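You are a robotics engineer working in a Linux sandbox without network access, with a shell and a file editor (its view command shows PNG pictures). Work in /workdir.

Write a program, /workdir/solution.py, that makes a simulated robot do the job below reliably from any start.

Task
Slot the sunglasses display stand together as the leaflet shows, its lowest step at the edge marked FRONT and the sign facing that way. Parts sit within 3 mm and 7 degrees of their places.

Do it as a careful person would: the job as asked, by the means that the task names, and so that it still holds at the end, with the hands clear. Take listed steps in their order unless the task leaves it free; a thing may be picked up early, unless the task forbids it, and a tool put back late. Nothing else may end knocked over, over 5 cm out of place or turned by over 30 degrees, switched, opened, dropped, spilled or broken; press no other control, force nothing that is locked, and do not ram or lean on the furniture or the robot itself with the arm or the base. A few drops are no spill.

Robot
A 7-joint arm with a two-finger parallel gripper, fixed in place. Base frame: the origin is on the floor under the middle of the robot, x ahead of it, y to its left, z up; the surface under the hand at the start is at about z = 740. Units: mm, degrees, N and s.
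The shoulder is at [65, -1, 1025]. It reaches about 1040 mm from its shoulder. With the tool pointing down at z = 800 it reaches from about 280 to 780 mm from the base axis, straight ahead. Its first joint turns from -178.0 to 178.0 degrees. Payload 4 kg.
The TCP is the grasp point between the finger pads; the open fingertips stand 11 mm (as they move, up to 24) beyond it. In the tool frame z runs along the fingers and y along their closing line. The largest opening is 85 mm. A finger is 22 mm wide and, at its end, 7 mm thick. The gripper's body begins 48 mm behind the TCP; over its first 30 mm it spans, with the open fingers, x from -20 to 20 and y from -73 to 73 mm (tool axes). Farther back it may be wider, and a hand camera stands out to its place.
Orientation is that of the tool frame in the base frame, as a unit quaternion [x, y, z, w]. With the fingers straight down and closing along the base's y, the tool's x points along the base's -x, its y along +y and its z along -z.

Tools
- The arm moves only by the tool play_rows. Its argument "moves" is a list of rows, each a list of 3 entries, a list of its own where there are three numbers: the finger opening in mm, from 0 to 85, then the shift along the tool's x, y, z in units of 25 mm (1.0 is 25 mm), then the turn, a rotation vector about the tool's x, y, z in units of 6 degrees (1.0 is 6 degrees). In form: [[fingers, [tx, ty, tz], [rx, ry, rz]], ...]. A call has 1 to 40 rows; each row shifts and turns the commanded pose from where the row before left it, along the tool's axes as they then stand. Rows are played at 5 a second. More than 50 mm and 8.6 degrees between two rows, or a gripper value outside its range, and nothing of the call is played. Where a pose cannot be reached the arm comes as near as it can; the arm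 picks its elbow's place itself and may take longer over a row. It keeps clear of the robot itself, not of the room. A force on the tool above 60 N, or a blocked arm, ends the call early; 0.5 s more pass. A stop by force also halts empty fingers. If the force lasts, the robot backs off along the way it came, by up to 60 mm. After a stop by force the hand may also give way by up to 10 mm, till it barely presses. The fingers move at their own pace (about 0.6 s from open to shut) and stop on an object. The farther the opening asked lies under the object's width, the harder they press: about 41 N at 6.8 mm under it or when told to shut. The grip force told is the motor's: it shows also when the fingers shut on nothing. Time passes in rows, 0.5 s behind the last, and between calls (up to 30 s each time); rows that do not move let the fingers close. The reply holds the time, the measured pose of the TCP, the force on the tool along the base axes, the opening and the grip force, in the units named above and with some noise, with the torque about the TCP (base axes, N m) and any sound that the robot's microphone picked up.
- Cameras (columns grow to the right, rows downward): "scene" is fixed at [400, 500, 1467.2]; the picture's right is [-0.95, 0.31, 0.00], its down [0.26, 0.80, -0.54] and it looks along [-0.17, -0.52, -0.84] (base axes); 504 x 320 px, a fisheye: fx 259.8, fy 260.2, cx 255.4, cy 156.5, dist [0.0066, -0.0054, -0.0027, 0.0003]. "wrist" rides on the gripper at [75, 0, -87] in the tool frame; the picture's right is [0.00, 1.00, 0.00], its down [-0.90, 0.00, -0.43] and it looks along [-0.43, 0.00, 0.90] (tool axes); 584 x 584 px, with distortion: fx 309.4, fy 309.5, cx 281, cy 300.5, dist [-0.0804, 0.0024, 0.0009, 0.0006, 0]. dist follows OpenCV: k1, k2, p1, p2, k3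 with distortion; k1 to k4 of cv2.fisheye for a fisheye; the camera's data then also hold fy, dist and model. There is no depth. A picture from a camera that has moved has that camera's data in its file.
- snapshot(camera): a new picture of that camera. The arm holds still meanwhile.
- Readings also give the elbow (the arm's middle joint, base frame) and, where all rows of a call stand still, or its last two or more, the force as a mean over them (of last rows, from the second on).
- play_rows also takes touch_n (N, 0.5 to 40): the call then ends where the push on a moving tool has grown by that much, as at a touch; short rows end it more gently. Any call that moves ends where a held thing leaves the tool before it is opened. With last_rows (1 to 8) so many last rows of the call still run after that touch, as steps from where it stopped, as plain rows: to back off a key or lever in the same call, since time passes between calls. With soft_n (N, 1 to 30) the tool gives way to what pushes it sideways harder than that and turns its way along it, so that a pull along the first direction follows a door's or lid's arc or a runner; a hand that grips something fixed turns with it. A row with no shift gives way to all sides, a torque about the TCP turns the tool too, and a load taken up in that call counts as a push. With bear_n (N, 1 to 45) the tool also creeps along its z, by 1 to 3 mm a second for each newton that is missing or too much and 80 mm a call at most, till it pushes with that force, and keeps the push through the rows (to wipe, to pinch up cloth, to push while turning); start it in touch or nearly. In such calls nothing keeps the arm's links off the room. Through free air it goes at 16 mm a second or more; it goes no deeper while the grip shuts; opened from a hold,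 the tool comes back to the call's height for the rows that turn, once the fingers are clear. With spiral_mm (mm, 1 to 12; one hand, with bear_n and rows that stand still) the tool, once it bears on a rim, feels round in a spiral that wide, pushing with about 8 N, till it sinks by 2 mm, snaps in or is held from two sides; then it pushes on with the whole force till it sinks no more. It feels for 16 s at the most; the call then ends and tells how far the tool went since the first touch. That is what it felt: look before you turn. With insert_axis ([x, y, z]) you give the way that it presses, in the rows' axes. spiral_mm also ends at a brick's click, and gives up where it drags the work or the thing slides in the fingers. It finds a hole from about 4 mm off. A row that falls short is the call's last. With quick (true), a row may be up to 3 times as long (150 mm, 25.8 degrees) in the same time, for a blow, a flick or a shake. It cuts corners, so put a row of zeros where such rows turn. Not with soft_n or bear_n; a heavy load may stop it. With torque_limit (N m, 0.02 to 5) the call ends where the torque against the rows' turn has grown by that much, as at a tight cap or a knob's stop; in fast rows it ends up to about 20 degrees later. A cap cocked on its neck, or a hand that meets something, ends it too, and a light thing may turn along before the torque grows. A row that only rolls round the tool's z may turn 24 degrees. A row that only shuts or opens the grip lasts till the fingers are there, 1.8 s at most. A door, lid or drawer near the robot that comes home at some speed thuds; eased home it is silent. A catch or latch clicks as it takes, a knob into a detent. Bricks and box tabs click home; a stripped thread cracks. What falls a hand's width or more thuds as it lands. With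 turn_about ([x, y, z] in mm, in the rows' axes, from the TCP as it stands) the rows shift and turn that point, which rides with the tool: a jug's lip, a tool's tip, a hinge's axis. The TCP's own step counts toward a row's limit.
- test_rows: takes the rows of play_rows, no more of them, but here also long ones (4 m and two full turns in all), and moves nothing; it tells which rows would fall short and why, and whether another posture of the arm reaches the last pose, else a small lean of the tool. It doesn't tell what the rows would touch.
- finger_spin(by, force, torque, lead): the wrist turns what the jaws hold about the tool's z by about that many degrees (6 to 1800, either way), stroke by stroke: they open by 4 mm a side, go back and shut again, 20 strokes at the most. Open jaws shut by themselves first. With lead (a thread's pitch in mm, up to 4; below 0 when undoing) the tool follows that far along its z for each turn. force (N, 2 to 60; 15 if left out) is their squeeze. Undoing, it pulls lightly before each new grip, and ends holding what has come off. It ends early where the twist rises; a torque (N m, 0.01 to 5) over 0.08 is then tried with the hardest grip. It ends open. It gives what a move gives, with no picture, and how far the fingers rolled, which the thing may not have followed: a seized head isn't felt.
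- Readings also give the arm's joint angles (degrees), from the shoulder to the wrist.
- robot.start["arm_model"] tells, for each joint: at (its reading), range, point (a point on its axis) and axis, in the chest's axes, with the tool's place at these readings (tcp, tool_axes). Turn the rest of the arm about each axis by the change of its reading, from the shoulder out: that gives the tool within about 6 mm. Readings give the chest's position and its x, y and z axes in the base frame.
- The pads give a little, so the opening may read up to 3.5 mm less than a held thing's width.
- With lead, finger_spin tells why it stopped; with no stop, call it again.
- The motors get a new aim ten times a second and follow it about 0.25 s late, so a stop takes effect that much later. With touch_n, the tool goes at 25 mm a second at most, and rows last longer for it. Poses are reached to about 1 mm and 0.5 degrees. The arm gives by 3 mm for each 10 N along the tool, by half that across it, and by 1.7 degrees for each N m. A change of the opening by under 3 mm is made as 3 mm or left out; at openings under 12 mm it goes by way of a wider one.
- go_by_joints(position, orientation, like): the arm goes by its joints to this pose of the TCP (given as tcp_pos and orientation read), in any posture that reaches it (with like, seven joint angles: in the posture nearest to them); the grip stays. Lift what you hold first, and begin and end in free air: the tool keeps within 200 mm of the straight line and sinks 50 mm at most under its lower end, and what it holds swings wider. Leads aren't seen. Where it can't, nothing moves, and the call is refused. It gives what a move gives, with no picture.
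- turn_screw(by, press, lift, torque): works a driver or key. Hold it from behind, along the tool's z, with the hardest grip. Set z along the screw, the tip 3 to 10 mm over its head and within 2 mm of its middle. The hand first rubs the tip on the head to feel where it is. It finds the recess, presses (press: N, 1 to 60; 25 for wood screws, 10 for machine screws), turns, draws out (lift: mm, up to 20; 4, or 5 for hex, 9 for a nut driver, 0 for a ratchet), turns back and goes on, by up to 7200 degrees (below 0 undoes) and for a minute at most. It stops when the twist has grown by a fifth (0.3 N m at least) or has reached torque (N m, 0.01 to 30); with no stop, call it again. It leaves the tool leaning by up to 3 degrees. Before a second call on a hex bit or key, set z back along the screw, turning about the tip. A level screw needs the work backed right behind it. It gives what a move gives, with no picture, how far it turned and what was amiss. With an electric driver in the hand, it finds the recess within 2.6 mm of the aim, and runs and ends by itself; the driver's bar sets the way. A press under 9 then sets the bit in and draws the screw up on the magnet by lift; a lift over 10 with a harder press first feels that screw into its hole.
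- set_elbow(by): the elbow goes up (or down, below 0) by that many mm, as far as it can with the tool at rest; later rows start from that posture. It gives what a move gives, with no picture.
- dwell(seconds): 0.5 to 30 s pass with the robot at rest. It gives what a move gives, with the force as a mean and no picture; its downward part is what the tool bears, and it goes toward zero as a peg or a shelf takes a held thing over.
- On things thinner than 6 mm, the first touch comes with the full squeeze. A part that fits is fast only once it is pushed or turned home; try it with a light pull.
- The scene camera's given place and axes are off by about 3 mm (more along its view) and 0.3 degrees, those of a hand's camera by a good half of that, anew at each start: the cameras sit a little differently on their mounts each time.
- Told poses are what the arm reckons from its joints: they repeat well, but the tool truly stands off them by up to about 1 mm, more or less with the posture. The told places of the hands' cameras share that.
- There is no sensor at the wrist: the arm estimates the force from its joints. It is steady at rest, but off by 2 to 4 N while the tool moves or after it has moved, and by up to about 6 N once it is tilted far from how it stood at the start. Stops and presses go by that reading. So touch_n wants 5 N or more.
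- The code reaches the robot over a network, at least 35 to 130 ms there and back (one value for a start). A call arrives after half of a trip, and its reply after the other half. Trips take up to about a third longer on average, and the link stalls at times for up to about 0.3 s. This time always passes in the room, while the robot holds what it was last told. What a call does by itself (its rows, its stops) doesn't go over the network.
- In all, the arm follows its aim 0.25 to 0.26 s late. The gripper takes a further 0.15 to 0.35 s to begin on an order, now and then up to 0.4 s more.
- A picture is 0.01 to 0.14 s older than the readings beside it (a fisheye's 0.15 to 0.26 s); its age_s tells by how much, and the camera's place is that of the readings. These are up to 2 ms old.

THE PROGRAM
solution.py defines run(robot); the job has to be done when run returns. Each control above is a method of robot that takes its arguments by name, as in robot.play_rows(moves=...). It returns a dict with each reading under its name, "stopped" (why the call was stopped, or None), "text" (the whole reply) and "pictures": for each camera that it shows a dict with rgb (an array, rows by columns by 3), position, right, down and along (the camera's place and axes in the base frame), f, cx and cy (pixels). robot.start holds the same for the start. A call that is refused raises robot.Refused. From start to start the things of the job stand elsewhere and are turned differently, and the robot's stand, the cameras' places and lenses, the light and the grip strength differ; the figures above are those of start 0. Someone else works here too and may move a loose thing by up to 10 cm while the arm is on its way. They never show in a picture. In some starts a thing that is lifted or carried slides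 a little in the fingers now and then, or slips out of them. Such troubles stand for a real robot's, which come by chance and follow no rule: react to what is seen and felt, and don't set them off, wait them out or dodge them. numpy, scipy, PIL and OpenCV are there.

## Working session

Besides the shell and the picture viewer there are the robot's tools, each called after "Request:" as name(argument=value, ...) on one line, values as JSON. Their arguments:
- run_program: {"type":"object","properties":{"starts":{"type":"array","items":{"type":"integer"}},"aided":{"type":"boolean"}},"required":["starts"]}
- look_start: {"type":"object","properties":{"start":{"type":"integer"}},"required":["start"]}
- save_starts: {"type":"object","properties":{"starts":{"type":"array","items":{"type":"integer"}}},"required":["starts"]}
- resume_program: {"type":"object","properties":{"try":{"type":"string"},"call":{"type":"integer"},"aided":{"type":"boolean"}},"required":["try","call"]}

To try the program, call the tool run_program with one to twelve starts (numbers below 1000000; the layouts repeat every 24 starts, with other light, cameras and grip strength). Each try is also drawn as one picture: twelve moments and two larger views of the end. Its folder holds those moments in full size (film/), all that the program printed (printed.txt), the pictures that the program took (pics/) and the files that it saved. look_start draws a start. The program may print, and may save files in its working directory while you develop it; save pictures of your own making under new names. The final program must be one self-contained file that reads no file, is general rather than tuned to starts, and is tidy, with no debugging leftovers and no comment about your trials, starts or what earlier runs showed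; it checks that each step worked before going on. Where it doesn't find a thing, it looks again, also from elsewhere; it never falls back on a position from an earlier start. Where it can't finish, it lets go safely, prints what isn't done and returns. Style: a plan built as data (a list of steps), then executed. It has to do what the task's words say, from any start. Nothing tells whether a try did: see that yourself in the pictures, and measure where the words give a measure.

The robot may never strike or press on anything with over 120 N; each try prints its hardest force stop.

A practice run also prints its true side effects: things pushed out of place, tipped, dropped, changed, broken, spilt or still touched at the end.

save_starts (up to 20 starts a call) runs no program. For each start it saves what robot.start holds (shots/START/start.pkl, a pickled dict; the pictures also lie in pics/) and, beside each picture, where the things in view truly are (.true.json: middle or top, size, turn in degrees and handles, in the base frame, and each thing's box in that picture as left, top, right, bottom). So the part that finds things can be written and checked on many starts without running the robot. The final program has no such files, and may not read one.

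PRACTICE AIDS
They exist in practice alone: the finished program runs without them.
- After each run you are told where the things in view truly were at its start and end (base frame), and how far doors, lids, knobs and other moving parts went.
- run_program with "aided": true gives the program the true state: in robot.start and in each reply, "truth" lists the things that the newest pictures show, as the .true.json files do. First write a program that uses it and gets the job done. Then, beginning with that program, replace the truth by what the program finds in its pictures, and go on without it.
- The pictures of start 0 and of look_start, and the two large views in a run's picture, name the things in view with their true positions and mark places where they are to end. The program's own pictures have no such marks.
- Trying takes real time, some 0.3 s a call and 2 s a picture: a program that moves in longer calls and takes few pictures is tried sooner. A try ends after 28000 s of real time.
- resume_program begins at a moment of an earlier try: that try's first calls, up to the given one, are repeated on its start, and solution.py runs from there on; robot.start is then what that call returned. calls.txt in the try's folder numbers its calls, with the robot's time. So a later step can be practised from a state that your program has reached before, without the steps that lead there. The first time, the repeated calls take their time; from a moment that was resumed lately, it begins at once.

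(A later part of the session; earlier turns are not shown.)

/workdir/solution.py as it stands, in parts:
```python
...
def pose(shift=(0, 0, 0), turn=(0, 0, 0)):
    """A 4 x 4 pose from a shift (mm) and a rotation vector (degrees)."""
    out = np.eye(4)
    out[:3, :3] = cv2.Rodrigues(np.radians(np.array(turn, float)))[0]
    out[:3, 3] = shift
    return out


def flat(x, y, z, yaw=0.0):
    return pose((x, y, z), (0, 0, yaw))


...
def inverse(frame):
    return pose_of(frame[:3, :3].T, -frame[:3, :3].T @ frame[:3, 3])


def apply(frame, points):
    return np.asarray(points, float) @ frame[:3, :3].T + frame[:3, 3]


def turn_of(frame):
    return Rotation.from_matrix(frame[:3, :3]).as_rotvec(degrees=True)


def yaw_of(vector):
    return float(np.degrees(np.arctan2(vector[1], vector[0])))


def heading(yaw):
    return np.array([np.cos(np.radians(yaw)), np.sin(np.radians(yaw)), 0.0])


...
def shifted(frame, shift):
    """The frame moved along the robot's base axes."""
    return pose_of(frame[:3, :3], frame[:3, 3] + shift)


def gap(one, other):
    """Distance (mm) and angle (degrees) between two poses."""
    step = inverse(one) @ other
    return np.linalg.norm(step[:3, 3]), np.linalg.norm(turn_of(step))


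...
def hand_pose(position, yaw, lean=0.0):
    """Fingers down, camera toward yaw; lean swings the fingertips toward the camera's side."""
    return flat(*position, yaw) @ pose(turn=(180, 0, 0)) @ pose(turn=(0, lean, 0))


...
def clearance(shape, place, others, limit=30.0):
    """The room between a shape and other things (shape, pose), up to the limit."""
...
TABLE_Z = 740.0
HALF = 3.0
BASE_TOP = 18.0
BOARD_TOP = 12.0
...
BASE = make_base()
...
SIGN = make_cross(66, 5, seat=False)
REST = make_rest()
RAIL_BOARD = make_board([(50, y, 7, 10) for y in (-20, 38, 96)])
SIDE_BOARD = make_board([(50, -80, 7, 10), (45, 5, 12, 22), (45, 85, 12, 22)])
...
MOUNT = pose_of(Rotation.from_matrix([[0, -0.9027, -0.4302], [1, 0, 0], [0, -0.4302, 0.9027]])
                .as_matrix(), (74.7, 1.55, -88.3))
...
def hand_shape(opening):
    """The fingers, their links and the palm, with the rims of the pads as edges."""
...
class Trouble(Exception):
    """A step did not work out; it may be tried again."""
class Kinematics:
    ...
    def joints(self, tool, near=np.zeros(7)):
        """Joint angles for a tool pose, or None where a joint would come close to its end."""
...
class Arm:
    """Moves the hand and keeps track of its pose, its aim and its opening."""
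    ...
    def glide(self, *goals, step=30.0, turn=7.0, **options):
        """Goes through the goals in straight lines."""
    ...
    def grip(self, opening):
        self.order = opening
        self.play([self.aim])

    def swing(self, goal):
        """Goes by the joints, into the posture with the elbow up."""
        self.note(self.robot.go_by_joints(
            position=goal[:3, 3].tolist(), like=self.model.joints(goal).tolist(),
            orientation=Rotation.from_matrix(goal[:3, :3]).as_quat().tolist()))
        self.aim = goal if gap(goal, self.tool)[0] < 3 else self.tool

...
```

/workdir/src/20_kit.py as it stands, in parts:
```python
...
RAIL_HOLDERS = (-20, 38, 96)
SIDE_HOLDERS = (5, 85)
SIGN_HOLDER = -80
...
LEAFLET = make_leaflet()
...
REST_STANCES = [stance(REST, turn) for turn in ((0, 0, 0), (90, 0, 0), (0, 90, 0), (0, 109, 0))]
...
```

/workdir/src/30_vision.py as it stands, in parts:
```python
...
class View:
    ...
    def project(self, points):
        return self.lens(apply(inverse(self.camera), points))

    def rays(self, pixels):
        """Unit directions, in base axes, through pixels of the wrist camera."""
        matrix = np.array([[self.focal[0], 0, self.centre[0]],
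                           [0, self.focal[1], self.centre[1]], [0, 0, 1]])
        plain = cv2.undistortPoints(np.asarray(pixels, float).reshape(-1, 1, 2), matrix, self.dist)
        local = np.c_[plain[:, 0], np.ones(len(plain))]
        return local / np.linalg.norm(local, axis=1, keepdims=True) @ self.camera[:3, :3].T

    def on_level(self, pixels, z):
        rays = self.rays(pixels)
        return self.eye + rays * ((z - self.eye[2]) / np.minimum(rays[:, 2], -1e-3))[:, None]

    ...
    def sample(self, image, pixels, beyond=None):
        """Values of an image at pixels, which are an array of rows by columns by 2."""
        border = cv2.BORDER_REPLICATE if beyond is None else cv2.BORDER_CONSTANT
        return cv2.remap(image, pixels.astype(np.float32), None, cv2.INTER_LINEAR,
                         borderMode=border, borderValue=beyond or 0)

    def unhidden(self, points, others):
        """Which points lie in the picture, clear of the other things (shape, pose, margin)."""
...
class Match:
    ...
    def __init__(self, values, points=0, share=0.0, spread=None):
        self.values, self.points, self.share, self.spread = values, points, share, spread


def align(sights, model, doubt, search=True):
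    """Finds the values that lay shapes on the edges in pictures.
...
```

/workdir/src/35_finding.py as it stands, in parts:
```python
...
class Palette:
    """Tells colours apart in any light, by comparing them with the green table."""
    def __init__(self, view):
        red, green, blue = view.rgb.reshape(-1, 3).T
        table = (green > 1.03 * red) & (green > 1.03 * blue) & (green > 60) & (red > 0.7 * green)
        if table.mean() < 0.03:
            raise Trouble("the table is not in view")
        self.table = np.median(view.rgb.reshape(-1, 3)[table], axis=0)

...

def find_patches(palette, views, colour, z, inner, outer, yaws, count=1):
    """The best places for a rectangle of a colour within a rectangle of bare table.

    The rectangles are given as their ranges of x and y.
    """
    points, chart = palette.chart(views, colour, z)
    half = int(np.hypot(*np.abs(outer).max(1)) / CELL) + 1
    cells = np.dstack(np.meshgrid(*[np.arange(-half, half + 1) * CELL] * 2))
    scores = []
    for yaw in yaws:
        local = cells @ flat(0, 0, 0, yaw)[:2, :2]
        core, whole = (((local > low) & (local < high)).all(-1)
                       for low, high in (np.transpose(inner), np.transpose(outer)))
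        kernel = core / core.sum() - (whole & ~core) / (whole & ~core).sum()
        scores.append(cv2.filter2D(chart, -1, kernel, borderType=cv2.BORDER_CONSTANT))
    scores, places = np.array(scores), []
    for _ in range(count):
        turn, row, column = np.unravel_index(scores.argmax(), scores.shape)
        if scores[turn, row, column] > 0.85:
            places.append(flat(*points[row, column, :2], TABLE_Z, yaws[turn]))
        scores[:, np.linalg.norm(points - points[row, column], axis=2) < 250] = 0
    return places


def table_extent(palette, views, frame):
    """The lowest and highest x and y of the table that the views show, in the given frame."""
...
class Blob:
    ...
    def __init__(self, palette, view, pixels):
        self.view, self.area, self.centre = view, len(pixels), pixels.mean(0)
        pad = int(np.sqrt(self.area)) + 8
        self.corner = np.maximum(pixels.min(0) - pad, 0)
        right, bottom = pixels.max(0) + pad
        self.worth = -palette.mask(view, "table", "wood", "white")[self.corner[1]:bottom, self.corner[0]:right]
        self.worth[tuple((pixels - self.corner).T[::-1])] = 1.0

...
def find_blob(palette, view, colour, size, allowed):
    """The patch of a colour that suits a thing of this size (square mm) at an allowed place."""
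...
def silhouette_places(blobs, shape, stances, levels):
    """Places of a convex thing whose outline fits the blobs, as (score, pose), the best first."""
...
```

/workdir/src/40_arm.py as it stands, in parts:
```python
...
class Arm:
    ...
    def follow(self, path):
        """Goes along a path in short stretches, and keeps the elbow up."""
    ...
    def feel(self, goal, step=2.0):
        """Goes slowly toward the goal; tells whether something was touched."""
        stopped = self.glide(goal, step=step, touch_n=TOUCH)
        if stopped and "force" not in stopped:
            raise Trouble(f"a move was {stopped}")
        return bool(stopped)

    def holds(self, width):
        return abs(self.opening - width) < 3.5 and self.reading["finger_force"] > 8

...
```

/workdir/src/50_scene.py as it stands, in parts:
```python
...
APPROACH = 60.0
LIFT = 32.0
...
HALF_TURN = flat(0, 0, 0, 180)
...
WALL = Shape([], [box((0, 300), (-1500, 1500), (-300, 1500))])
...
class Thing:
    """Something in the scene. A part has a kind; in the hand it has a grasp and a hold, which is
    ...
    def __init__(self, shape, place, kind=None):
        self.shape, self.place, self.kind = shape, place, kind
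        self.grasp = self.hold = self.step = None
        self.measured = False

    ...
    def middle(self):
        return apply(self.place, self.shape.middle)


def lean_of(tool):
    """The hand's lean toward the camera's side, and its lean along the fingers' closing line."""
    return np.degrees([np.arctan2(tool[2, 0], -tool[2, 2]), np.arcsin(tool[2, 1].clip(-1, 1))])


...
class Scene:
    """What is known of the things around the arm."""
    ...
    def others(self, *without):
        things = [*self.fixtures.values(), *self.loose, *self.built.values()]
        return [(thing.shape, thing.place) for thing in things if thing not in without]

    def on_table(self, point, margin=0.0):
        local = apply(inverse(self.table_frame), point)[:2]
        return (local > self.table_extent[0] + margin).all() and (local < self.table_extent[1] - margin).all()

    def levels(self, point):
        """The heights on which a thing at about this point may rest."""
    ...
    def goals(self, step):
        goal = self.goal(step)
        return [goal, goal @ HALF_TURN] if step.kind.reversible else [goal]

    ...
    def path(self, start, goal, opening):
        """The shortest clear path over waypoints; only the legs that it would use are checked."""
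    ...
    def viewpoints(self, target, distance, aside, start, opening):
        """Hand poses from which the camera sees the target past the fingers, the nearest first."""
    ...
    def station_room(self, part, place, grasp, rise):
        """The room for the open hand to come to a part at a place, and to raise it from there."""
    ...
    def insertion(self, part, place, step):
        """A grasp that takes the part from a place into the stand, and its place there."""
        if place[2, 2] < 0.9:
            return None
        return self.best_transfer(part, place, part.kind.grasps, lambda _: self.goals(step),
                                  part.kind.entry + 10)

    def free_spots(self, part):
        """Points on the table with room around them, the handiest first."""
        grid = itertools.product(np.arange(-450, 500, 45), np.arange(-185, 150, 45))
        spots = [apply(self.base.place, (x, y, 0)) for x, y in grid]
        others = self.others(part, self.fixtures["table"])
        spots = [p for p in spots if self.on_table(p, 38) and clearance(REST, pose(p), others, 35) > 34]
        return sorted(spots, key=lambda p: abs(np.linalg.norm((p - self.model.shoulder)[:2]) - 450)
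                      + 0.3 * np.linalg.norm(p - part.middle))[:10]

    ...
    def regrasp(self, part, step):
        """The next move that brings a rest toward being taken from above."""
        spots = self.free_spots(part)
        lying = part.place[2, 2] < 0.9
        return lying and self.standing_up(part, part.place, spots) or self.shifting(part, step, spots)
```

View /workdir/dev/a.png

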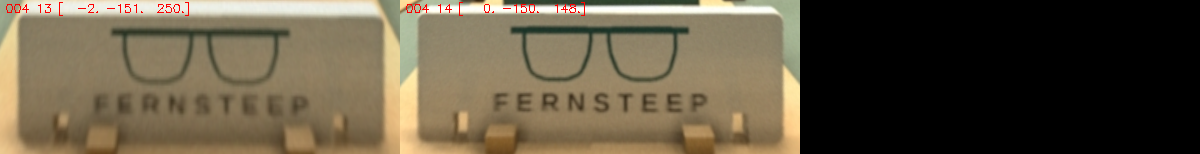

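```bash
cd /workdir; cat > src/60_survey.py <<'E'
# ---------------------------------------------------------------- looking about

LOOKING_OPENING = 30
REST_AREA = 700.0


def fit(sights, doubt, pivot, search=True):
    """Moves things together onto their edges; sights lists (view, shape, place, other things).

    Gives the move, which is a shift and a turn about the pivot's axes, and the match.
    """
    def move(values):
        return pivot @ pose(values[:3], values[3:]) @ inverse(pivot)

    def model(values):
        moved = move(values)
        return [inverse(view.camera) @ moved @ place for view, _, place, _ in sights]

    match = align([(view, shape, others) for view, shape, _, others in sights], model, doubt, search)
    return move(match.values), match


class Surveyor:
    """Takes pictures from where they tell most, and keeps the scene up to date with them."""

    def __init__(self, arm, scene):
        self.arm, self.scene = arm, scene
        self.palette = None
        self.calibrated = False

    def travel(self, goal):
        self.arm.follow(self.scene.path(self.arm.aim, goal, self.arm.opening))

    def look_at(self, target, distance, asides=(0,), suits=lambda eye: True):
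        tools = (tool for aside in asides for tool in
                 self.scene.viewpoints(target, distance, aside, self.arm.aim, self.arm.opening))
        tool = next((tool for tool in tools if suits((tool @ MOUNT)[:3, 3])), None)
        if tool is None:
            raise Trouble("there is no place to look from")
        self.travel(tool)
        return self.arm.look()

    def hiders(self, view, thing=None):
        """What may stand between the camera and a thing."""
        load = self.scene.load
        hiders = [(shape, place, 0.8) for shape, place in self.scene.others(thing) if len(shape.points)]
        hiders.append((hand_shape(round(view.opening)), view.tool, 2.0))
        return hiders + ([(load.shape, view.tool @ load.hold, 2.0)] if load and load is not thing else [])

    def measure(self, things, views, doubt, search=True, least=0.6):
        """Corrects the places of things that move together, if their edges are found."""
        sights = [(view, thing.shape, thing.place, self.hiders(view, thing))
                  for view in views for thing in things]
        move, match = fit(sights, doubt, things[0].place @ pose(things[0].shape.middle), search)
        match.good = match.points > 12 and match.share > least
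        for thing in things if match.good else ():
            thing.place = move @ thing.place
        return match

    # ---- the table and what stands on it

    def find_table(self):
        """Looks around from above until the base shows."""
        arm, shoulder = self.arm, self.arm.model.shoulder
        arm.order = LOOKING_OPENING
        arm.move(shifted(arm.aim, max(shoulder[2] + 55 - arm.aim[2, 3], 0) * Z))
        start = arm.model.bearing(arm.aim[:3, 3])
        for turn in (0, 35, -35, 70, -70):
            arm.swing(hand_pose(shoulder + 380 * heading(start + turn) + 65 * Z, start + turn, 15))
            view = arm.look()
            self.palette = Palette(view)
            if self.palette.table is not None and self.find_base([view]):
                self.scene.table_frame = self.scene.base.place
                self.find_wall([view])
                return
        raise Trouble("the base is not in sight")

    def find_base(self, views):
        """Places the base and what is built on it; which end is FRONT is read later."""
        scene = self.scene
        places = find_patches(self.palette, views, "brown", TABLE_Z + BASE_TOP, ((-105, 105), (-88, 88)),
                              ((-125, 125), (-108, 108)), range(0, 180, 3))
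        known = "base" in scene.fixtures
        if known and self.measure(scene.stand, views, (4, 4, 0, 0, 0, 1), least=0.65).good:
            return True
        for place in places:
            behind = scene.base.place[:3, 1] if known else place[:3, 3] - scene.model.shoulder
            place = place if place[:3, 1] @ behind > 0 else place @ HALF_TURN
            move = place @ inverse(scene.fixtures.setdefault("base", Thing(BASE, place)).place)
            for thing in scene.stand:
                thing.place = move @ thing.place
            self.measure(scene.stand, views, (5, 5, 0, 0, 0, 1.5))
        return bool(places)

    def find_wall(self, views):
        """The table stands against a wall at its right, so the arm keeps to this side of it."""
        scene = self.scene
        extent = table_extent(self.palette, views, scene.table_frame)
        if scene.table_extent is not None:
            extent = np.array([np.minimum(extent[0], scene.table_extent[0]),
                               np.maximum(extent[1], scene.table_extent[1])])
        scene.table_extent = extent
        scene.fixtures["wall"] = Thing(WALL, scene.table_frame @ pose(X * (extent[1, 0] - 10)))

    def find_fixtures(self, views):
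        scene = self.scene
        yaw = round(yaw_of(scene.table_frame[:, 0]))
        for place in find_patches(self.palette, views, "white", TABLE_Z, ((-210, 210), (0, 24)),
                                  ((-226, 226), (-24, 24)), range(yaw - 30, yaw + 31, 2), area=scene.table_area):
            scene.fixtures["leaflet"] = Thing(LEAFLET, place)
            self.measure([scene.fixtures["leaflet"]], views, (15, 4, 0, 0, 0, 1.5), least=0.5)
        for place in find_patches(self.palette, views, "wood", TABLE_Z + BOARD_TOP, ((-125, 125),) * 2,
                                  ((-145, 145),) * 2, range(yaw - 45, yaw + 45, 3), 2, scene.table_area):
            left = apply(inverse(scene.base.place), place[:3, 3]) @ scene.base.place[:3, :3].T @ scene.table_frame[:3, 0] < 0
            name, shape = ("side board", SIDE_BOARD) if left else ("rail board", RAIL_BOARD)
            scene.fixtures[name] = Thing(shape, place)
            self.measure([scene.fixtures[name]], views, (5, 5, 0, 0, 0, 1.5), least=0.4)

    def survey(self):
        """Looks over the whole table and finds the loose things on it anew."""
        scene, views = self.scene, []
        if scene.table_frame is None:
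            self.find_table()
        for spot in ((-330, -20), (0, 20), (310, -30)):
            views.append(self.look_at(apply(scene.table_frame, (*spot, 0)), 440))
            self.find_wall(views[-1:])
        scene.loose = []
        if not self.find_base(views):
            raise Trouble("the base is not in sight")
        self.find_fixtures(views)
        self.find_plates(views)
        for kind in REST_KINDS:
            if scene.missing(kind):
                self.spot_rest(kind, views)
        if not self.calibrated:
            self.calibrate()

    def calibrate(self):
        """Finds how the camera sits on the hand, and FRONT, from three views of the base."""
        base, views = self.scene.base, []
        bearing = self.arm.model.bearing(base.middle)
        for yaw in bearing + np.array([-85, 0, 85]):
            self.travel(hand_pose(base.middle + 125 * Z - 40 * heading(yaw), yaw))
            views.append(self.arm.look())

        def moved(values):
            return base.place @ pose(values[:3], values[3] * Z)

        def model(values):
            return [inverse(view.told @ pose(values[4:7], values[7:])) @ moved(values) for view in views]

        match = align([(view, BASE, self.hiders(view, base)) for view in views], model,
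                      (3, 3, 0.5, 1, 2, 2, 2, 0.2, 0.2, 0.2))
        if match.share < 0.75:
            raise Trouble("the base is not where it was")
        base.place, self.arm.correction = moved(match.values), pose(match.values[4:7], match.values[7:])
        label = np.array([(x, y, BASE_TOP) for x in range(-34, 35, 2) for y in range(-84, -60, 2)])
        base.place = max((base.place, base.place @ HALF_TURN), key=lambda place: sum(
            self.palette.share(view, apply(place, label), "white") for view in views))
        self.calibrated = True

    # ---- the loose parts

    def find_plates(self, views):
        """Finds the sides, the rails and the sign in the holders of the two boards."""
        scene = self.scene
        holders = [("side board", SIGN_KIND, SIGN_HOLDER)]
        holders += [("side board", SIDE_KIND, y) for y in SIDE_HOLDERS]
        holders += [("rail board", RAIL_KIND, y) for y in RAIL_HOLDERS]
        for board, kind, y in holders:
            if board in scene.fixtures and scene.missing(kind):
                place = scene.fixtures[board].place @ flat(0, y, BOARD_TOP)
                turns = (pose(), HALF_TURN) if kind is SIDE_KIND else (pose(),)
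                parts = [Thing(kind.shape, place @ turn, kind) for turn in turns]
                matches = [self.measure([part], views, (5, 2, 0.7, 0.5, 0, 1), least=0.5) for part in parts]
                match, part = max(zip(matches, parts), key=lambda pair: pair[0].share)
                if match.good:
                    scene.loose.append(part)

    def blob(self, view, colour, near=None):
        """A rest's patch in a view, on the table and not among the prints on leaflet or sign."""
        prints = [(shape, place, 2.0) for shape, place in self.scene.others() if shape in (LEAFLET, SIGN)]

        def allowed(point):
            close = near is None or np.linalg.norm(point - near) < 60
            return close and self.scene.on_table(point, -20) and view.unhidden(point[None], prints)[0]

        return find_blob(self.palette, view, colour, REST_AREA, allowed)

    def spot_rest(self, kind, views):
        """Adds a rest to the scene, roughly, if the views show it."""
        blobs = [blob for view in views if (blob := self.blob(view, kind.colours[0]))]
        if blobs:
            point = max(blobs, key=lambda blob: blob.area).point
            blobs = [blob for blob in blobs if np.linalg.norm(blob.point - point) < 50]
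            _, place = silhouette_places(blobs, REST, REST_STANCES, self.scene.levels(point))[0]
            self.scene.loose.append(Thing(REST, place, kind))

    def inspect(self, rest):
        """Finds just how a rest stands or lies, from two close views."""
        blobs, point = [], rest.middle
        for aside in (0.35, -0.35, 0.0, 0.6, -0.6):
            if blob := self.blob(self.look_at(point, 200, (aside, 0)), rest.kind.colours[0]):
                blobs = [other for other in blobs if np.linalg.norm(other.point - blob.point) < 40] + [blob]
                point = blob.point
            if len(blobs) > 1 and self.settle(rest, blobs):
                return
            if not blobs:
                break
        raise Trouble(f"the {rest.kind.name} is not where it was")

    def settle(self, rest, blobs):
        """Gives a rest the place that suits both its outline and its edges, if there is one."""
        outcomes, guessed = [], rest.place
        for _, rest.place in silhouette_places(blobs, REST, REST_STANCES, self.scene.levels(blobs[-1].point))[:6]:
            match = self.measure([rest], [blob.view for blob in blobs], (1, 1, 1, 2.5, 2.5, 2.5), least=0)
            outline = np.mean([blob.score(apply(rest.place, REST.corners)) for blob in blobs])
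            outcomes.append((outline + 0.5 * match.share, rest.place))
        score, place = max(outcomes, key=lambda outcome: outcome[0])
        rest.measured = score > 1.15
        rest.place = place if rest.measured else guessed
        return rest.measured

    def watch_rests(self, view):
        """Notes any loose rest that the view shows away from where it was."""
        for rest in [part for part in self.scene.loose if part.shape is REST]:
            blob = self.blob(view, rest.kind.colours[0])
            if blob and np.linalg.norm(np.cross(rest.middle - view.eye, view.rays(blob.centre)[0])) > 20:
                self.scene.loose.remove(rest)
                self.spot_rest(rest.kind, [view])

    def read_sign(self, sign):
        """Turns the sign's pose so that its print is toward -y."""
        x, z = np.meshgrid(np.arange(-54, 54), np.arange(14, 60))
        face = np.dstack([x, np.full(x.shape, -HALF), z])
        for _ in range(2):
            view = self.look_at(sign.middle, 230, (0, 0.6, -0.6),
                                lambda eye: apply(inverse(sign.place), eye)[1] < -110)
            if not self.measure([sign], [view], (4, 3, 0.7, 0.5, 0, 1)).good:
                raise Trouble("the sign is not where it was")
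            shade = view.sample(view.rgb, view.project(apply(sign.place, face))).mean(-1)
            if (shade < 0.7 * np.median(shade, axis=1, keepdims=True)).mean() > 0.025:
                sign.measured = True
                return
            sign.place = sign.place @ HALF_TURN
        raise Trouble("the sign's print does not show")
E
cat > src/70_job.py <<'E'
# ---------------------------------------------------------------- building

TRIES = 6
NUDGES = ((0, 0), (0, 0), (0.9, 0.6), (-0.9, -0.6), (0.9, -0.6), (-0.9, 0.6))


class Builder:
    """Carries out the steps of the plan."""

    def __init__(self, robot):
        self.arm = Arm(robot)
        self.scene = Scene(self.arm.model)
        self.eyes = Surveyor(self.arm, self.scene)
        self.lost = True

    def carry_out(self, step):
        """Tries a step until its part is seen in place; tells whether it is."""
        for _ in range(TRIES):
            try:
                if self.lost:
                    self.recover()
                if step.name not in self.scene.built:
                    self.insert(self.scene.load or self.fetch(step), step)
                self.check(step)
                return True
            except Trouble as trouble:
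                print(f"{step.name}: {trouble}")
            except self.arm.robot.Refused as refusal:
                print(f"{step.name}: {refusal}")
            self.lost = True
        return False

    def recover(self):
        """Gets the hand clear and looks at everything again."""
        load = self.scene.load
        if load and not self.arm.holds(load.grasp.width):
            self.scene.load = None
        if self.scene.table_frame is not None:
            if not self.scene.load and self.arm.order == 0:
                self.arm.grip(load.grasp.opening if load else LOOKING_OPENING)
            self.back_off()
        self.eyes.survey()
        self.lost = False

    def back_off(self):
        arm = self.arm
        for goal in (arm.aim @ pose(-40 * Z), shifted(arm.aim, 30 * Z))[::-1 if self.scene.load else 1]:
            if arm.model.joints(goal) is not None:
                arm.move(goal, 8)
                return

    def carry(self, goal):
        """Brings the held part to a place in free air."""
        part = self.scene.load
        self.eyes.travel(goal @ inverse(part.hold))
        self.expect_load()

    def expect_load(self):
        part = self.scene.load
        if not self.arm.holds(part.grasp.width):
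            raise Trouble(f"the {part.kind.name} is not in the fingers")

    # ---- taking a part

    def fetch(self, step):
        """Takes the step's part in a grasp that will do for putting it in."""
        scene = self.scene
        for _ in range(10):
            part = next((part for part in scene.loose if part.kind is step.kind), None)
            if part is None:
                raise Trouble(f"no {step.kind.name} is in sight")
            self.study(part)
            direct = scene.insertion(part, part.place, step)
            transfer = direct or part.shape is REST and scene.regrasp(part, step)
            if not transfer:
                raise Trouble(f"there is no way to take the {step.kind.name}")
            if self.take(part, *transfer):
                if direct:
                    return part
                self.set_down(part)
        raise Trouble(f"the {step.kind.name} could not be got into the right grasp")

    def study(self, part):
        """Looks closely at what matters for a grasp: the sign's face, and the rests nearby."""
        if part.shape is SIGN and not part.measured:
            self.eyes.read_sign(part)
        for rest in [other for other in self.scene.loose if other.shape is REST and not other.measured]:
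            if rest is part or clearance(REST, rest.place, [(part.shape, part.place)], 40) < 35:
                self.eyes.inspect(rest)

    def take(self, part, grasp, target):
        """Grips and lifts the part, unless the last look shows that the grasp has to be replanned."""
        arm, scene, planned = self.arm, self.scene, part.place
        arm.grip(grasp.opening)
        self.eyes.travel(planned @ grasp.hand @ pose(-APPROACH * Z))
        view = arm.look()
        doubt = (0.7, 0.7, 0.7, 1, 1, 1) if part.shape is REST else (4, 2.5, 0.7, 1, 0.3, 1)
        if not self.eyes.measure([part], [view], doubt, least=0.55).good:
            if part.shape is not REST:
                raise Trouble(f"the {part.kind.name} is not where it was")
            part.measured = False
        self.eyes.watch_rests(view)
        if (part not in scene.loose or part.shape is REST and not part.measured
                or gap(planned, part.place)[0] > 8 or scene.station_room(part, part.place, grasp, LIFT) < 0.5):
            return False
        tool = part.place @ grasp.hand
        arm.move(tool @ pose(-46 * Z))
        arm.feel(tool, 4.5)
        if gap(arm.tool, tool)[0] > 2.5:
            raise Trouble(f"the fingers met something on the way to the {part.kind.name}")
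        arm.grip(0)
        scene.loose.remove(part)
        part.grasp, part.target, part.hold, scene.load = grasp, target, inverse(arm.tool) @ part.place, part
        part.hold[1, 3] -= apply(part.hold @ grasp.hand, (0, 0, 0))[1]
        self.expect_load()
        arm.move(shifted(arm.aim, LIFT * Z), 6)
        self.expect_load()
        return True

    def release(self, part):
        self.arm.grip(part.grasp.opening)
        part.place, self.scene.load = self.arm.tool @ part.hold, None
        self.scene.loose.append(part)
        self.arm.move(self.arm.aim @ pose(-APPROACH * Z), 12)

    def set_down(self, rest):
        """Lowers the held rest until it touches the table, and lets go."""
        self.carry(shifted(rest.target, LIFT * Z))
        tool = rest.target @ inverse(rest.hold)
        self.arm.move(shifted(tool, 12 * Z))
        self.arm.feel(shifted(tool, -3 * Z))
        self.release(rest)
        rest.measured = False

    # ---- putting a part in

    def measure_hold(self, part, view):
        """Finds how the part sits in the fingers, between which it may have slid or turned."""
        sight = (view, part.shape, view.tool @ part.hold, self.eyes.hiders(view, part))
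        outcomes = []
        for slide in (1, 4):
            move, match = fit([sight], (slide, 0.3, slide, 0.5, 1.5 * slide, 0.4), view.tool @ pose(10 * Z))
            outcomes.append((match.share - 0.02 * slide, inverse(view.tool) @ move @ sight[2]))
            if match.share > 0.85:
                break
        share, hold = max(outcomes, key=lambda outcome: outcome[0])
        if share < 0.45:
            raise Trouble(f"the {part.kind.name} does not show in the fingers")
        part.hold = hold

    def aim_at(self, part, step):
        """Holds the part just over its place, as the camera shows both; gives that place."""
        scene = self.scene

        def goal():
            return min(scene.goals(step), key=lambda goal: gap(goal, part.target)[1])

        for _ in range(4):
            self.carry(shifted(goal(), (part.kind.entry + 10) * Z))
            view = self.arm.look()
            self.measure_hold(part, view)
            if not self.eyes.measure(scene.stand, [view], (1.5, 1.5, 0.5, 0, 0, 0.5)).good:
                raise Trouble("the stand is not where it was")
            for name in step.onto:
                self.eyes.measure([scene.built[name]], [view], (0.4, 0.4, 0, 0, 0, 0), search=False)
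            distance, angle = gap(view.tool @ part.hold, shifted(goal(), (part.kind.entry + 10) * Z))
            if distance < 3.5 and angle < 2:
                return goal()
        raise Trouble(f"the {part.kind.name} does not come to rest over its place")

    def insert(self, part, step):
        arm = self.arm
        for nudge in NUDGES:
            goal = self.aim_at(part, step)
            home = goal @ pose((*nudge, 0)) @ inverse(part.hold)
            arm.move(shifted(home, (part.kind.entry + 3) * Z), 6)
            if self.lower(home):
                self.release(part)
                self.scene.loose.remove(part)
                part.place, part.step, self.scene.built[step.name] = goal, step, part
                return
            self.expect_load()
            arm.move(shifted(arm.aim, (home[2, 3] + part.kind.entry + 10 - arm.aim[2, 3]) * Z), 5)
        raise Trouble(f"the {part.kind.name} does not go in")

    def lower(self, home):
        """Feels the held part down, with a light push wherever it stops; tells whether it is home."""
        arm = self.arm
        for _ in range(5):
            arm.feel(shifted(arm.aim, (home[2, 3] - 3 - arm.aim[2, 3]) * Z))
            stop = arm.tool[2, 3]
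            arm.glide(shifted(arm.aim, -5 * Z), 1.5)
            sunk = stop - arm.tool[2, 3]
            arm.glide(shifted(arm.aim, (arm.tool[2, 3] - arm.aim[2, 3]) * Z), 3)
            if sunk < 1.2:
                break
        return arm.tool[2, 3] < home[2, 3] + 2

    def check(self, step, view=None):
        """Makes sure by a picture that the step's part sits in its place."""
        scene, part = self.scene, self.scene.built[step.name]
        for look in (self.arm.look, lambda: self.eyes.look_at(part.middle, 260, (0.4, 0))):
            view = look()
            self.eyes.measure(scene.stand, [view], (1, 1, 0.5, 0, 0, 0.4))
            seen = Thing(part.shape, part.place)
            del scene.built[step.name]
            match = self.eyes.measure([seen], [view], (1, 1, 1, 1, 1, 1), least=0.55)
            distance, angle = gap(seen.place @ pose(part.shape.middle), scene.goal(step) @ pose(part.shape.middle))
            scene.built[step.name] = part
            if match.good and distance < 2.6 and min(angle, 180 - angle) < 5:
                return
        del scene.built[step.name]
        raise Trouble(f"the {step.name} does not sit in its place")

    def finish(self):
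        """Lets go of anything still held, and takes the hand away."""
        self.eyes.look_at(self.scene.base.middle, 440)


def run(robot):
    builder = Builder(robot)
    undone = list(itertools.dropwhile(builder.carry_out, PLAN))
    builder.finish()
    print("Not done: " + ", ".join(step.name for step in undone) if undone else "The stand is built.")
E
python3 - <<'E'
p='/workdir/src/35_finding.py'; s=open(p).read()
s=s.replace('''        if table.mean() < 0.03:
            raise Trouble("the table is not in view")
        self.table = np.median(view.rgb.reshape(-1, 3)[table], axis=0)''','''        self.table = np.median(view.rgb.reshape(-1, 3)[table], axis=0) if table.mean() > 0.03 else None''')
s=s.replace("yaws, count=1):","yaws, count=1, area=None):")
s=s.replace('''    The rectangles are given as their ranges of x and y.
''','''    The rectangles are given as their ranges of x and y; area tells which points may be a place.
''')
s=s.replace("    scores, places = np.array(scores), []","    scores, places = np.array(scores) * (area(points) if area else 1), []")
s=s.replace('''        pad = int(np.sqrt(self.area)) + 8''','''        self.point = view.on_level(self.centre, TABLE_Z + 18)[0]
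        pad = int(np.sqrt(self.area)) + 8''')
open(p,'w').write(s)
p='/workdir/src/50_scene.py'; s=open(p).read()
s=s.replace('''    def on_table(self, point, margin=0.0):
        local = apply(inverse(self.table_frame), point)[:2]
        return (local > self.table_extent[0] + margin).all() and (local < self.table_extent[1] - margin).all()
''','''    def missing(self, kind):
        """Whether the plan needs more parts of a kind than are known."""
        parts = [*self.loose, *self.built.values(), *filter(None, [self.load])]
        return sum(step.kind is kind for step in PLAN) > sum(part.kind is kind for part in parts)

    def on_table(self, points, margin=0.0):
        local = apply(inverse(self.table_frame), points)[..., :2]
        return ((local > self.table_extent[0] + margin) & (local < self.table_extent[1] - margin)).all(-1)
''')
s=s.replace("self.grasp = self.hold = self.step = None","self.grasp = self.hold = self.target = self.step = None")
s=s.replace("apply(self.base.place, (x, y, 0)) for x, y in grid","apply(self.table_frame, (x, y, 0)) for x, y in grid")
open(p,'w').write(s)
p='/workdir/src/60_survey.py'; s=open(p).read()
s=s.replace("scene.table_area","scene.on_table")
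s=s.replace("left = apply(inverse(scene.base.place), place[:3, 3]) @ scene.base.place[:3, :3].T @ scene.table_frame[:3, 0] < 0","left = apply(inverse(scene.table_frame), place[:3, 3])[0] < 0")
open(p,'w').write(s)
p='/workdir/src/30_vision.py'; s=open(p).read()
s=s.replace("        self.values, self.points, self.share, self.spread = values, points, share, spread\n","        self.values, self.points, self.share, self.spread = values, points, share, spread\n        self.good = False\n")
open(p,'w').write(s)
E
cat > dev/debug.py <<'E'


# ================= development wrapper (not part of the final program)
import pickle, sys, time, traceback
np.set_printoptions(precision=2,suppress=True,linewidth=200)
_LOG=[]; _SHOTS=[]; _B=[None]
_NAMES={id(v):k for k,v in list(globals().items()) if isinstance(v,Shape)}
def _who(d=2,n=3):
    out=[]; f=sys._getframe(d)
    while f and len(out)<n:
        if not f.f_code.co_name.startswith(('_','<')): out.append(f.f_code.co_name)
        f=f.f_back
    return '<'.join(out)
def _log(*a): _LOG.append(f"{_B[0].arm.reading['clock'] if _B[0] else 0:6.1f} "+' '.join(str(x) for x in a))
def _wrap(cls,name,after,before=None):
    old=getattr(cls,name)
    def _new(self,*a,**k):
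        if before: before(self,*a,**k)
        t=time.process_time(); r=old(self,*a,**k); t=time.process_time()-t
        after(self,r,*a,**k)
        if t>3: _log('  slow',name,round(t,1))
        return r
    setattr(cls,name,_new)
def _a_look(self,v):
    sc=_B[0].scene; v.index=len(_SHOTS)
    th=[(_NAMES[id(t.shape)],t.place,t.kind.name if t.kind else '',t in sc.loose) for t in [*sc.fixtures.values(),*sc.loose,*sc.built.values()]]
    _SHOTS.append(dict(tag=_who(),rgb=v.rgb.astype('u1'),camera=v.camera,tool=v.tool,opening=v.opening,things=th,load=(_NAMES[id(sc.load.shape)],sc.load.hold) if sc.load else None,truth=_T[0]))
    _log(f'look#{v.index}',_who())
_T=[None]
_wrap(Arm,'look',_a_look)
def _a_play(self,r,poses,**o):
    rd=self.reading
    if r or o or _who(2,4).count('lower') or rd.get('sound') or 'sound' in rd['text']:
        _log('  play',_who(2,3),len(poses),(r or '')[:70],'z %.1f'%self.tool[2,3],'aim %.1f'%poses[-1][2,3],'F',self.force,'w',self.opening,rd['finger_force'],[l for l in rd['text'].split('\n') if 'sound' in l or 'heard' in l])
_wrap(Arm,'play',_a_play)
_wrap(Arm,'grip',lambda s,r,o:_log('  grip',o,'->',s.opening,s.reading['finger_force']))
def _a_move(s,r,*a,**k):
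    if abs(s.angles[2])>18: _log('  q3',s.angles[2],_who())
_wrap(Arm,'move',_a_move)
_wrap(Arm,'follow',lambda s,r,p:_log('  went',len(p),s.tool[:3,3].round(),'q',s.angles.round(),'w',s.opening))
_wrap(Surveyor,'measure',lambda s,m,things,views,*a,**k:_log('  fit',_who(2,1),_NAMES[id(things[0].shape)],len(things),m.values,round(m.points),round(m.share,2),'ok' if m.good else 'BAD'))
_wrap(Surveyor,'calibrate',lambda s,r:_log('  calib',s.arm.correction[:3,3],turn_of(s.arm.correction),s.scene.base.place[:3,3],round(yaw_of(s.scene.base.place[:,0]),1)))
_wrap(Surveyor,'survey',lambda s,r:_log('  survey',[(n,t.place[:2,3].round().tolist(),round(yaw_of(t.place[:,0]))) for n,t in s.scene.fixtures.items()][2:],[(t.kind.name,t.middle.round().tolist()) for t in s.scene.loose],s.scene.table_extent.round().ravel()))
_wrap(Surveyor,'settle',lambda s,r,rest,b:_log('  settle',rest.kind.name,r,rest.middle.round(1),'up',rest.place[2,:3]))
_wrap(Scene,'path',lambda *a,**k:None); _wrap(Scene,'regrasp',lambda *a,**k:None); _wrap(Scene,'insertion',lambda *a,**k:None)
_wrap(Builder,'take',lambda s,r,*a:_log('  took',r),lambda s,part,g,t:_log('take',part.kind.name,'lean',lean_of(part.place@g.hand),'>',lean_of(t@g.hand),'w',g.width,g.opening,'tcp in part',g.hand[:3,3],'to',t[:3,3].round()))
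_H=[None]
def _a_hold(s,r,part,v):
    e=part.hold@inverse(_H[0]); c=pose(10*Z); e=inverse(c)@e@c; _log('  hold',e[:3,3],turn_of(e))
_wrap(Builder,'measure_hold',_a_hold,lambda s,part,v:_H.__setitem__(0,part.hold))
_fit=fit
def fit(*a,**k):
    r=_fit(*a,**k)
    if 'measure_hold' in _who(1,2): _log('  fit hold',r[1].values,round(r[1].points),round(r[1].share,2))
    return r
_wrap(Builder,'lower',lambda s,r,home:_log('  lower',r,'above home %.1f'%(s.arm.tool[2,3]-home[2,3])))
_wrap(Builder,'carry_out',lambda s,r,step:_log('DONE' if r else 'FAILED',step.name))
_wrap(Builder,'__init__',lambda s,r,robot:_B.__setitem__(0,s))
_ti=Trouble.__init__
def _tinit(self,*a): _ti(self,*a); _log('TROUBLE',_who(2,4),*a)
Trouble.__init__=_tinit
_run=run
def run(robot):
    snap=robot.snapshot
    def _snap(**k):
        r=snap(**k); _T[0]=r.get('truth'); return r
    robot.snapshot=_snap
    try: _run(robot)
    finally:
        open('log.txt','w').write('\n'.join(_LOG)+'\n'); pickle.dump(_SHOTS,open('shots.pkl','wb'))
E
cat > dev/mk.sh <<'E'
#!/bin/bash
cd /workdir
python3 - "$@" <<'P'
import glob,sys
s='\n\n\n'.join(open(f).read().strip('\n') for f in sorted(glob.glob('src/*.py')))+'\n'
if 'final' not in sys.argv: s+=open('dev/debug.py').read()
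open('solution.py','w').write(s); compile(s,'solution.py','exec'); print(len(s.split('\n')),'lines')
P
E
chmod +x dev/mk.sh; dev/mk.sh; python3 -c "import runpy; runpy.run_path('solution.py')"; python3 -m pyflakes solution.py 2>&1 | head
```

```text
1709 lines
python3.13: No module named pyflakes
```

Request:
run_program(starts=[22])

```text
start 22: the program ran to its end; ended at 528 s after 346 calls; force stops 0; side effects: none; picture: runs/012_start22/film.png
truly, at the start (base frame, mm): stepped side middle [523.0, 451.0, 838.0], turned -167.0 degrees; stepped side middle [601.0, 468.0, 838.0], turned -167.0 degrees; cross rail middle [472.0, -206.0, 767.0], turned -87.0 degrees; red nose rest middle [435.0, -132.0, 772.0], turned 30.0 degrees; cross rail middle [530.0, -203.0, 767.0], turned -87.0 degrees; yellow nose rest middle [364.0, -136.0, 772.0], turned -120.0 degrees; cross rail middle [588.0, -201.0, 767.0], turned -87.0 degrees; blue nose rest middle [557.0, -183.0, 772.0], turned -75.0 degrees; header sign middle [440.0, 432.0, 785.0], turned -77.0 degrees; display base middle [529.0, 55.0, 749.0], turned -90.0 degrees; display stand leaflet middle [837.0, 126.0, 873.0], turned -90.0 degrees; left display stand parts board middle [518.0, 449.0, 757.0], turned -77.0 degrees; right display stand parts board middle [492.0, -205.0, 751.0], turned -87.0 degrees
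truly, at the end (base frame, mm): stepped side middle [528.0, 125.0, 832.0], turned -90.0 degrees; stepped side middle [529.0, -15.0, 832.0], turned -90.0 degrees; cross rail middle [472.0, 55.0, 786.0], turned -90.0 degrees; red nose rest middle [472.0, 55.0, 801.0], turned -90.0 degrees; cross rail middle [516.0, 55.0, 824.0], turned -90.0 degrees; yellow nose rest middle [516.0, 55.0, 839.0], turned 91.0 degrees; cross rail middle [559.0, 55.0, 862.0], turned -90.0 degrees; blue nose rest middle [559.0, 55.0, 877.0], turned 90.0 degrees; header sign middle [594.0, 55.0, 922.0], turned -90.0 degrees; display base middle [529.0, 55.0, 749.0], turned -90.0 degrees; right display stand parts board middle [492.0, -205.0, 751.0], turned -87.0 degrees
red nose rest: the yellow nose rest is not where it was
blue nose rest: a move was stopped in row 4: the held thing left the tool; the commanded pose is now the measured one
The stand is built.
```

```bash
cd /workdir; grep -v "went\|q3\|grip" runs/012_start22/log.txt | cut -c1-190 | sed 's/stopped in row [0-9]*: the force on the tool changed by as much as touch_n.*z /touch z /' | awk 'NR<=62'
```

```text
   9.4 look#0 find_table<survey<recover
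   9.4   fit find_base BASE 1 [ 2.53  0.53  0.    0.    0.   -0.01] 287 0.94 ok
  13.3 look#1 look_at<survey<recover
  16.3 look#2 look_at<survey<recover
  19.0 look#3 look_at<survey<recover
  19.0   fit find_base BASE 1 [ 0.07 -0.4   0.    0.    0.   -0.1 ] 768 0.91 ok
  19.0   fit find_fixtures LEAFLET 1 [0. 0. 0. 0. 0. 0.] 0 0.0 BAD
  19.0   fit find_fixtures RAIL_BOARD 1 [-1.52 -1.33  0.    0.    0.    2.53] 337 0.94 ok
  19.0   fit find_fixtures SIDE_BOARD 1 [-2.6   1.93  0.    0.    0.    0.54] 255 0.84 ok
  19.0   fit find_plates SIGN 1 [-1.53 -0.12 -0.24 -0.8   0.   -0.1 ] 218 0.95 ok
  19.0   fit find_plates SIDE 1 [-0.76  0.18  0.36 -0.3   0.   -0.4 ] 391 0.82 ok
  19.0   fit find_plates SIDE 1 [ 0.41 -0.63 -0.09  0.39  0.   -1.12] 435 0.31 BAD
  19.0   fit find_plates SIDE 1 [-0.86 -0.31  0.58 -0.13  0.   -0.27] 447 0.84 ok
  19.0   fit find_plates SIDE 1 [ 0.76  0.19  0.19 -0.08  0.   -0.79] 404 0.25 BAD
  19.0   fit find_plates RAIL 1 [ 0.13 -0.2  -1.08  0.2   0.    0.26] 313 0.66 ok
  19.0   fit find_plates RAIL 1 [-0.5   0.49 -1.23  0.72  0.    0.13] 424 0.84 ok
  19.0   fit find_plates RAIL 1 [-0.81  0.3  -2.08 -0.02  0.    0.02] 379 0.73 ok
  24.9 look#4 calibrate<survey<recover
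  30.4 look#5 calibrate<survey<recover
  35.7 look#6 calibrate<survey<recover
  35.7   calib [-0.41 -0.67 -0.73] [-0.12 -0.09 -0.03] [528.46  54.43 739.97] -89.9
  35.7   survey [('base', [528.0, 54.0], -90), ('wall', [528.0, -530.0], -90), ('leaflet', [740.0, 124.0], -90), ('rail board', [491.0, -206.0], -87), ('side board', [517.0, 447.0], -77)] [(
  35.7   slow survey 4.0
  35.7 take side lean [27.7  0. ] > [28.  0.] w 24 40 tcp in part [ 66.   0. 160.] to [528. 124. 747.]
  42.0 look#7 take<fetch<carry_out
  42.0   fit take SIDE 1 [-1.16 -0.17  0.57 -0.03 -0.04  0.31] 293 0.92 ok
  45.7   play glide<feel<take 11  z 912.4 aim 913.0 F [-0.9 -4.1 -0.9] w 39.6 0.0 []
  48.7   took True
  57.6 look#8 aim_at<insert<carry_out
  57.6   fit hold [ 0.7  -0.16 -0.82 -0.04 -0.02 -0.26] 240 0.89
  57.6   hold [ 0.7  -0.16 -0.82] [-0.04 -0.02 -0.26]
  57.6   fit aim_at BASE 1 [-0.21 -0.32  0.05  0.    0.    0.09] 71 0.96 ok
  61.2   play glide<feel<lower 9 stopped in row 9: the force on the tool changed by as much as was aske z 906.9 aim 902.1 F [ 1.2 -1.6 -1.5] w 24.8 38.8 []
  62.5   play glide<lower<insert 4  z 906.9 aim 901.8 F [-0.7 -1.9  7.1] w 24.8 38.7 []
  63.5   play glide<lower<insert 2  z 906.9 aim 906.9 F [ 1.  -1.6 -1.1] w 24.8 38.9 []
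  63.5   lower True above home 1.8
  66.2 look#9 check<carry_out<run
  66.2   fit check BASE 2 [-0.12  0.17  0.38  0.    0.    0.12] 369 0.85 ok
  66.2   fit check SIDE 1 [-0.38  0.04  0.33  0.16  0.32  0.15] 221 0.82 ok
  66.2 DONE left side
  66.2   slow carry_out 4.8
  66.2 take side lean [27.87  0.  ] > [28.  0.] w 24 40 tcp in part [ 66.   0. 160.] to [529. -15. 747.]
  74.5 look#10 take<fetch<carry_out
  74.5   fit take SIDE 1 [-1.42  0.17  0.5   0.16  0.01  0.58] 276 0.9 ok
  79.1   play glide<feel<take 11  z 912.9 aim 913.1 F [ 1.  -1.6 -0.1] w 40.0 0.0 []
  82.2   took True
  89.4 look#11 aim_at<insert<carry_out
  89.4   fit hold [-0.73 -0.16  0.74 -0.31  3.16 -0.08] 255 0.88
  89.4   hold [-0.73 -0.16  0.74] [-0.31  3.16 -0.08]
  89.4   fit aim_at BASE 2 [ 0.93 -0.01 -0.39  0.    0.   -0.25] 500 0.9 ok
  90.6 look#12 aim_at<insert<carry_out
  90.6   fit hold [ 0.53  0.45 -0.61 -0.05  0.12 -0.01] 253 0.85
  90.6   fit hold [ 0.78  0.48 -0.91 -0.1   0.09 -0.04] 252 0.85
  90.6   hold [ 0.53  0.45 -0.61] [-0.05  0.12 -0.01]
  90.6   fit aim_at BASE 2 [-0.48 -0.14  0.3   0.    0.   -0.13] 496 0.89 ok
  94.3   play glide<feel<lower 9 stopped in row 9: the force on the tool changed by as much as was aske z 908.8 aim 904.3 F [-1.2 -1.9 -0.9] w 24.8 38.8 []
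  95.7   play glide<lower<insert 4  z 908.8 aim 903.9 F [-3.  -2.   7.1] w 24.8 39.2 []
  96.6   play glide<lower<insert 2  z 908.8 aim 908.8 F [-1.3 -2.  -0.8] w 24.8 39.4 []
  96.6   lower True above home 1.5
  99.5 look#13 check<carry_out<run
  99.5   fit check BASE 3 [-0.12 -0.07 -0.58  0.    0.    0.21] 812 0.83 ok
  99.5   fit check SIDE 1 [-0.46  0.38  0.83  0.25  0.2   0.82] 284 0.8 ok
```

```bash
cd /workdir; grep -n "TROUBLE\|BAD\|slow\|settle\|lower [TF]\|hold\|DONE\|^ *[0-9.]* take" runs/012_start22/log.txt | cut -c1-170 | tail -62; grep -c q3 runs/012_start22/log.txt
```

```text
293: 283.5   fit hold [-0.66  0.17  1.11 -0.23  2.13  0.05] 69 0.91
294: 283.5   hold [-0.66  0.17  1.11] [-0.23  2.13  0.05]
299: 285.4   fit hold [-0.09 -0.3   0.05  0.39 -0.06 -0.09] 69 0.84
300: 285.4   fit hold [ 1.48 -0.33 -1.36  0.39 -2.39 -0.05] 69 0.81
301: 285.4   hold [-0.09 -0.3   0.05] [ 0.39 -0.06 -0.09]
307: 292.1   lower True above home 1.3
312: 295.0 DONE red nose rest
313: 295.0   slow carry_out 10.6
314: 295.0 take yellow nose rest lean [0.15 0.21] > [0. 0.] w 20 30 tcp in part [-0. -0. 46.] to [516.  54. 818.]
327: 323.0   fit hold [-0.48  0.1   0.03 -0.22 -0.38 -0.01] 67 0.79
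328: 323.0   fit hold [-0.82  0.1   0.46 -0.21 -0.08 -0.01] 67 0.78
329: 323.0   hold [-0.48  0.1   0.03] [-0.22 -0.38 -0.01]
335: 330.1   lower True above home 0.7
341: 332.8 DONE yellow nose rest
346: 340.9   fit settle REST 1 [-0.47  0.35  2.16  0.12  0.63  2.16] 246 0.88 ok
347: 340.9   fit settle REST 1 [ 0.47 -0.35  2.16 -0.12 -0.63  2.16] 246 0.88 ok
348: 340.9   fit settle REST 1 [-0.81 -0.18  1.79  3.22 -3.24 -2.85] 169 0.18 ok
349: 340.9   fit settle REST 1 [ 1.21  1.29  2.14 -4.59 -1.13  0.57] 185 0.28 ok
350: 340.9   fit settle REST 1 [-0.7   0.09  0.17  1.28  2.31  1.95] 181 0.2 ok
351: 340.9   fit settle REST 1 [-1.84 -0.1   0.74  1.19  6.04 -5.66] 224 0.24 ok
352: 340.9   settle blue nose rest True [ 555.6 -183.3  774.2] up [ 0.01 -0.    1.  ]
353: 340.9 take blue nose rest lean [-0.63 -0.13] > [0. 0.] w 20 30 tcp in part [-0. -0. 46.] to [560.  55. 857.]
364: 358.6 TROUBLE move<follow<travel<carry a move was stopped in row 4: the held thing left the tool; the commanded pose is now the measured one
374: 372.8   fit find_fixtures LEAFLET 1 [0. 0. 0. 0. 0. 0.] 0 0.0 BAD
384: 383.6   fit settle REST 1 [0.18 0.8  0.39 0.11 2.05 0.26] 227 0.88 ok
385: 383.6   fit settle REST 1 [ 3.11  5.66  1.01  2.23 -0.25  4.79] 172 0.62 ok
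386: 383.6   fit settle REST 1 [-0.7   0.64  0.87  1.24 -0.23 -3.19] 204 0.4 ok
387: 383.6   fit settle REST 1 [-0.76  0.36 -0.87 -1.99  0.52 -2.79] 172 0.3 ok
388: 383.6   fit settle REST 1 [-0.61  0.61 -1.01 -0.26 -1.59 -1.76] 225 0.34 ok
389: 383.6   fit settle REST 1 [-1.4  -0.89 -0.9  -3.83 -1.7  -1.63] 232 0.31 ok
390: 383.6   settle blue nose rest True [ 548.  -131.1  762.7] up [ 0.  1. -0.]
391: 383.6 take blue nose rest lean [0.11 0.26] > [-0. -0.] w 22 31 tcp in part [ 0.  26.5 13. ] to [434. 253. 750.]
408: 415.9   fit settle REST 1 [-0.35  0.32  0.05  0.67  0.03 -0.17] 226 0.82 ok
409: 415.9   fit settle REST 1 [ 1.1   0.12 -0.29 -0.17 -4.81  1.7 ] 236 0.43 ok
410: 415.9   fit settle REST 1 [ 2.24 -0.65 -0.04  2.88 -1.2  -0.64] 228 0.43 ok
411: 415.9   fit settle REST 1 [ 0.19 -1.12 -0.73 -0.45 -3.54 -0.26] 233 0.3 ok
412: 415.9   fit settle REST 1 [-0.01  0.93 -0.61 -1.1  -1.36  2.24] 266 0.26 ok
413: 415.9   fit settle REST 1 [-0.27  0.14 -1.29 -0.27 -6.56  0.17] 230 0.38 ok
414: 415.9   settle blue nose rest True [433.7 232.1 750.2] up [-0.    1.   -0.01]
415: 415.9 take blue nose rest lean [-30.67   0.17] > [52.    0.02] w 22 31 tcp in part [ 0.   20.78 25.  ] to [524. 236. 741.]
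434: 447.7   fit settle REST 1 [-0.15 -0.21  0.63  1.65 -2.3  -0.99] 232 0.68 ok
435: 447.7   fit settle REST 1 [ 0.16  0.2   0.62 -1.52  2.27 -0.9 ] 232 0.68 ok
436: 447.7   fit settle REST 1 [ 0.19 -0.13  0.23 -3.04 -2.16  0.69] 238 0.29 ok
437: 447.7   fit settle REST 1 [ 0.15 -0.93 -0.02 -0.48  1.57 -1.59] 230 0.36 ok
438: 447.7   fit settle REST 1 [-0.13  1.64  1.38 -3.36  2.91  0.96] 261 0.3 ok
439: 447.7   fit settle REST 1 [ 0.02  0.4   0.14 -0.46  3.26 -1.26] 251 0.28 ok
440: 447.7   settle blue nose rest True [523.  237.  760.6] up [0.04 0.03 1.  ]
441: 447.7 take blue nose rest lean [ 2.29 -1.67] > [0. 0.] w 20 30 tcp in part [ 0.  0. 46.] to [560.  53. 857.]
452: 466.1   fit hold [-0.64 -0.22  0.05  0.34 -0.71 -0.1 ] 65 0.75
453: 466.1   fit hold [-1.23 -0.19  0.84  0.29 -0.35 -0.1 ] 65 0.78
454: 466.1   hold [-0.64 -0.22  0.05] [ 0.34 -0.71 -0.1 ]
460: 473.2   lower True above home 0.8
465: 475.9 DONE blue nose rest
466: 475.9   slow carry_out 7.9
470: 482.0 take sign lean [-0.    0.31] > [0. 0.] w 6 18 tcp in part [-0. -0. 62.] to [594.  55. 888.]
481: 503.4   fit hold [-0.21  0.25 -0.19  0.13  0.36 -0.07] 55 0.89
482: 503.4   hold [-0.21  0.25 -0.19] [ 0.13  0.36 -0.07]
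489: 511.6   lower False above home 2.1
492: 514.5   fit hold [-0.43  0.33 -0.02  0.17  0.1  -0.01] 56 0.89
493: 514.5   hold [-0.43  0.33 -0.02] [ 0.17  0.1  -0.01]
500: 522.7   lower True above home 1.9
505: 525.7 DONE sign
48
```

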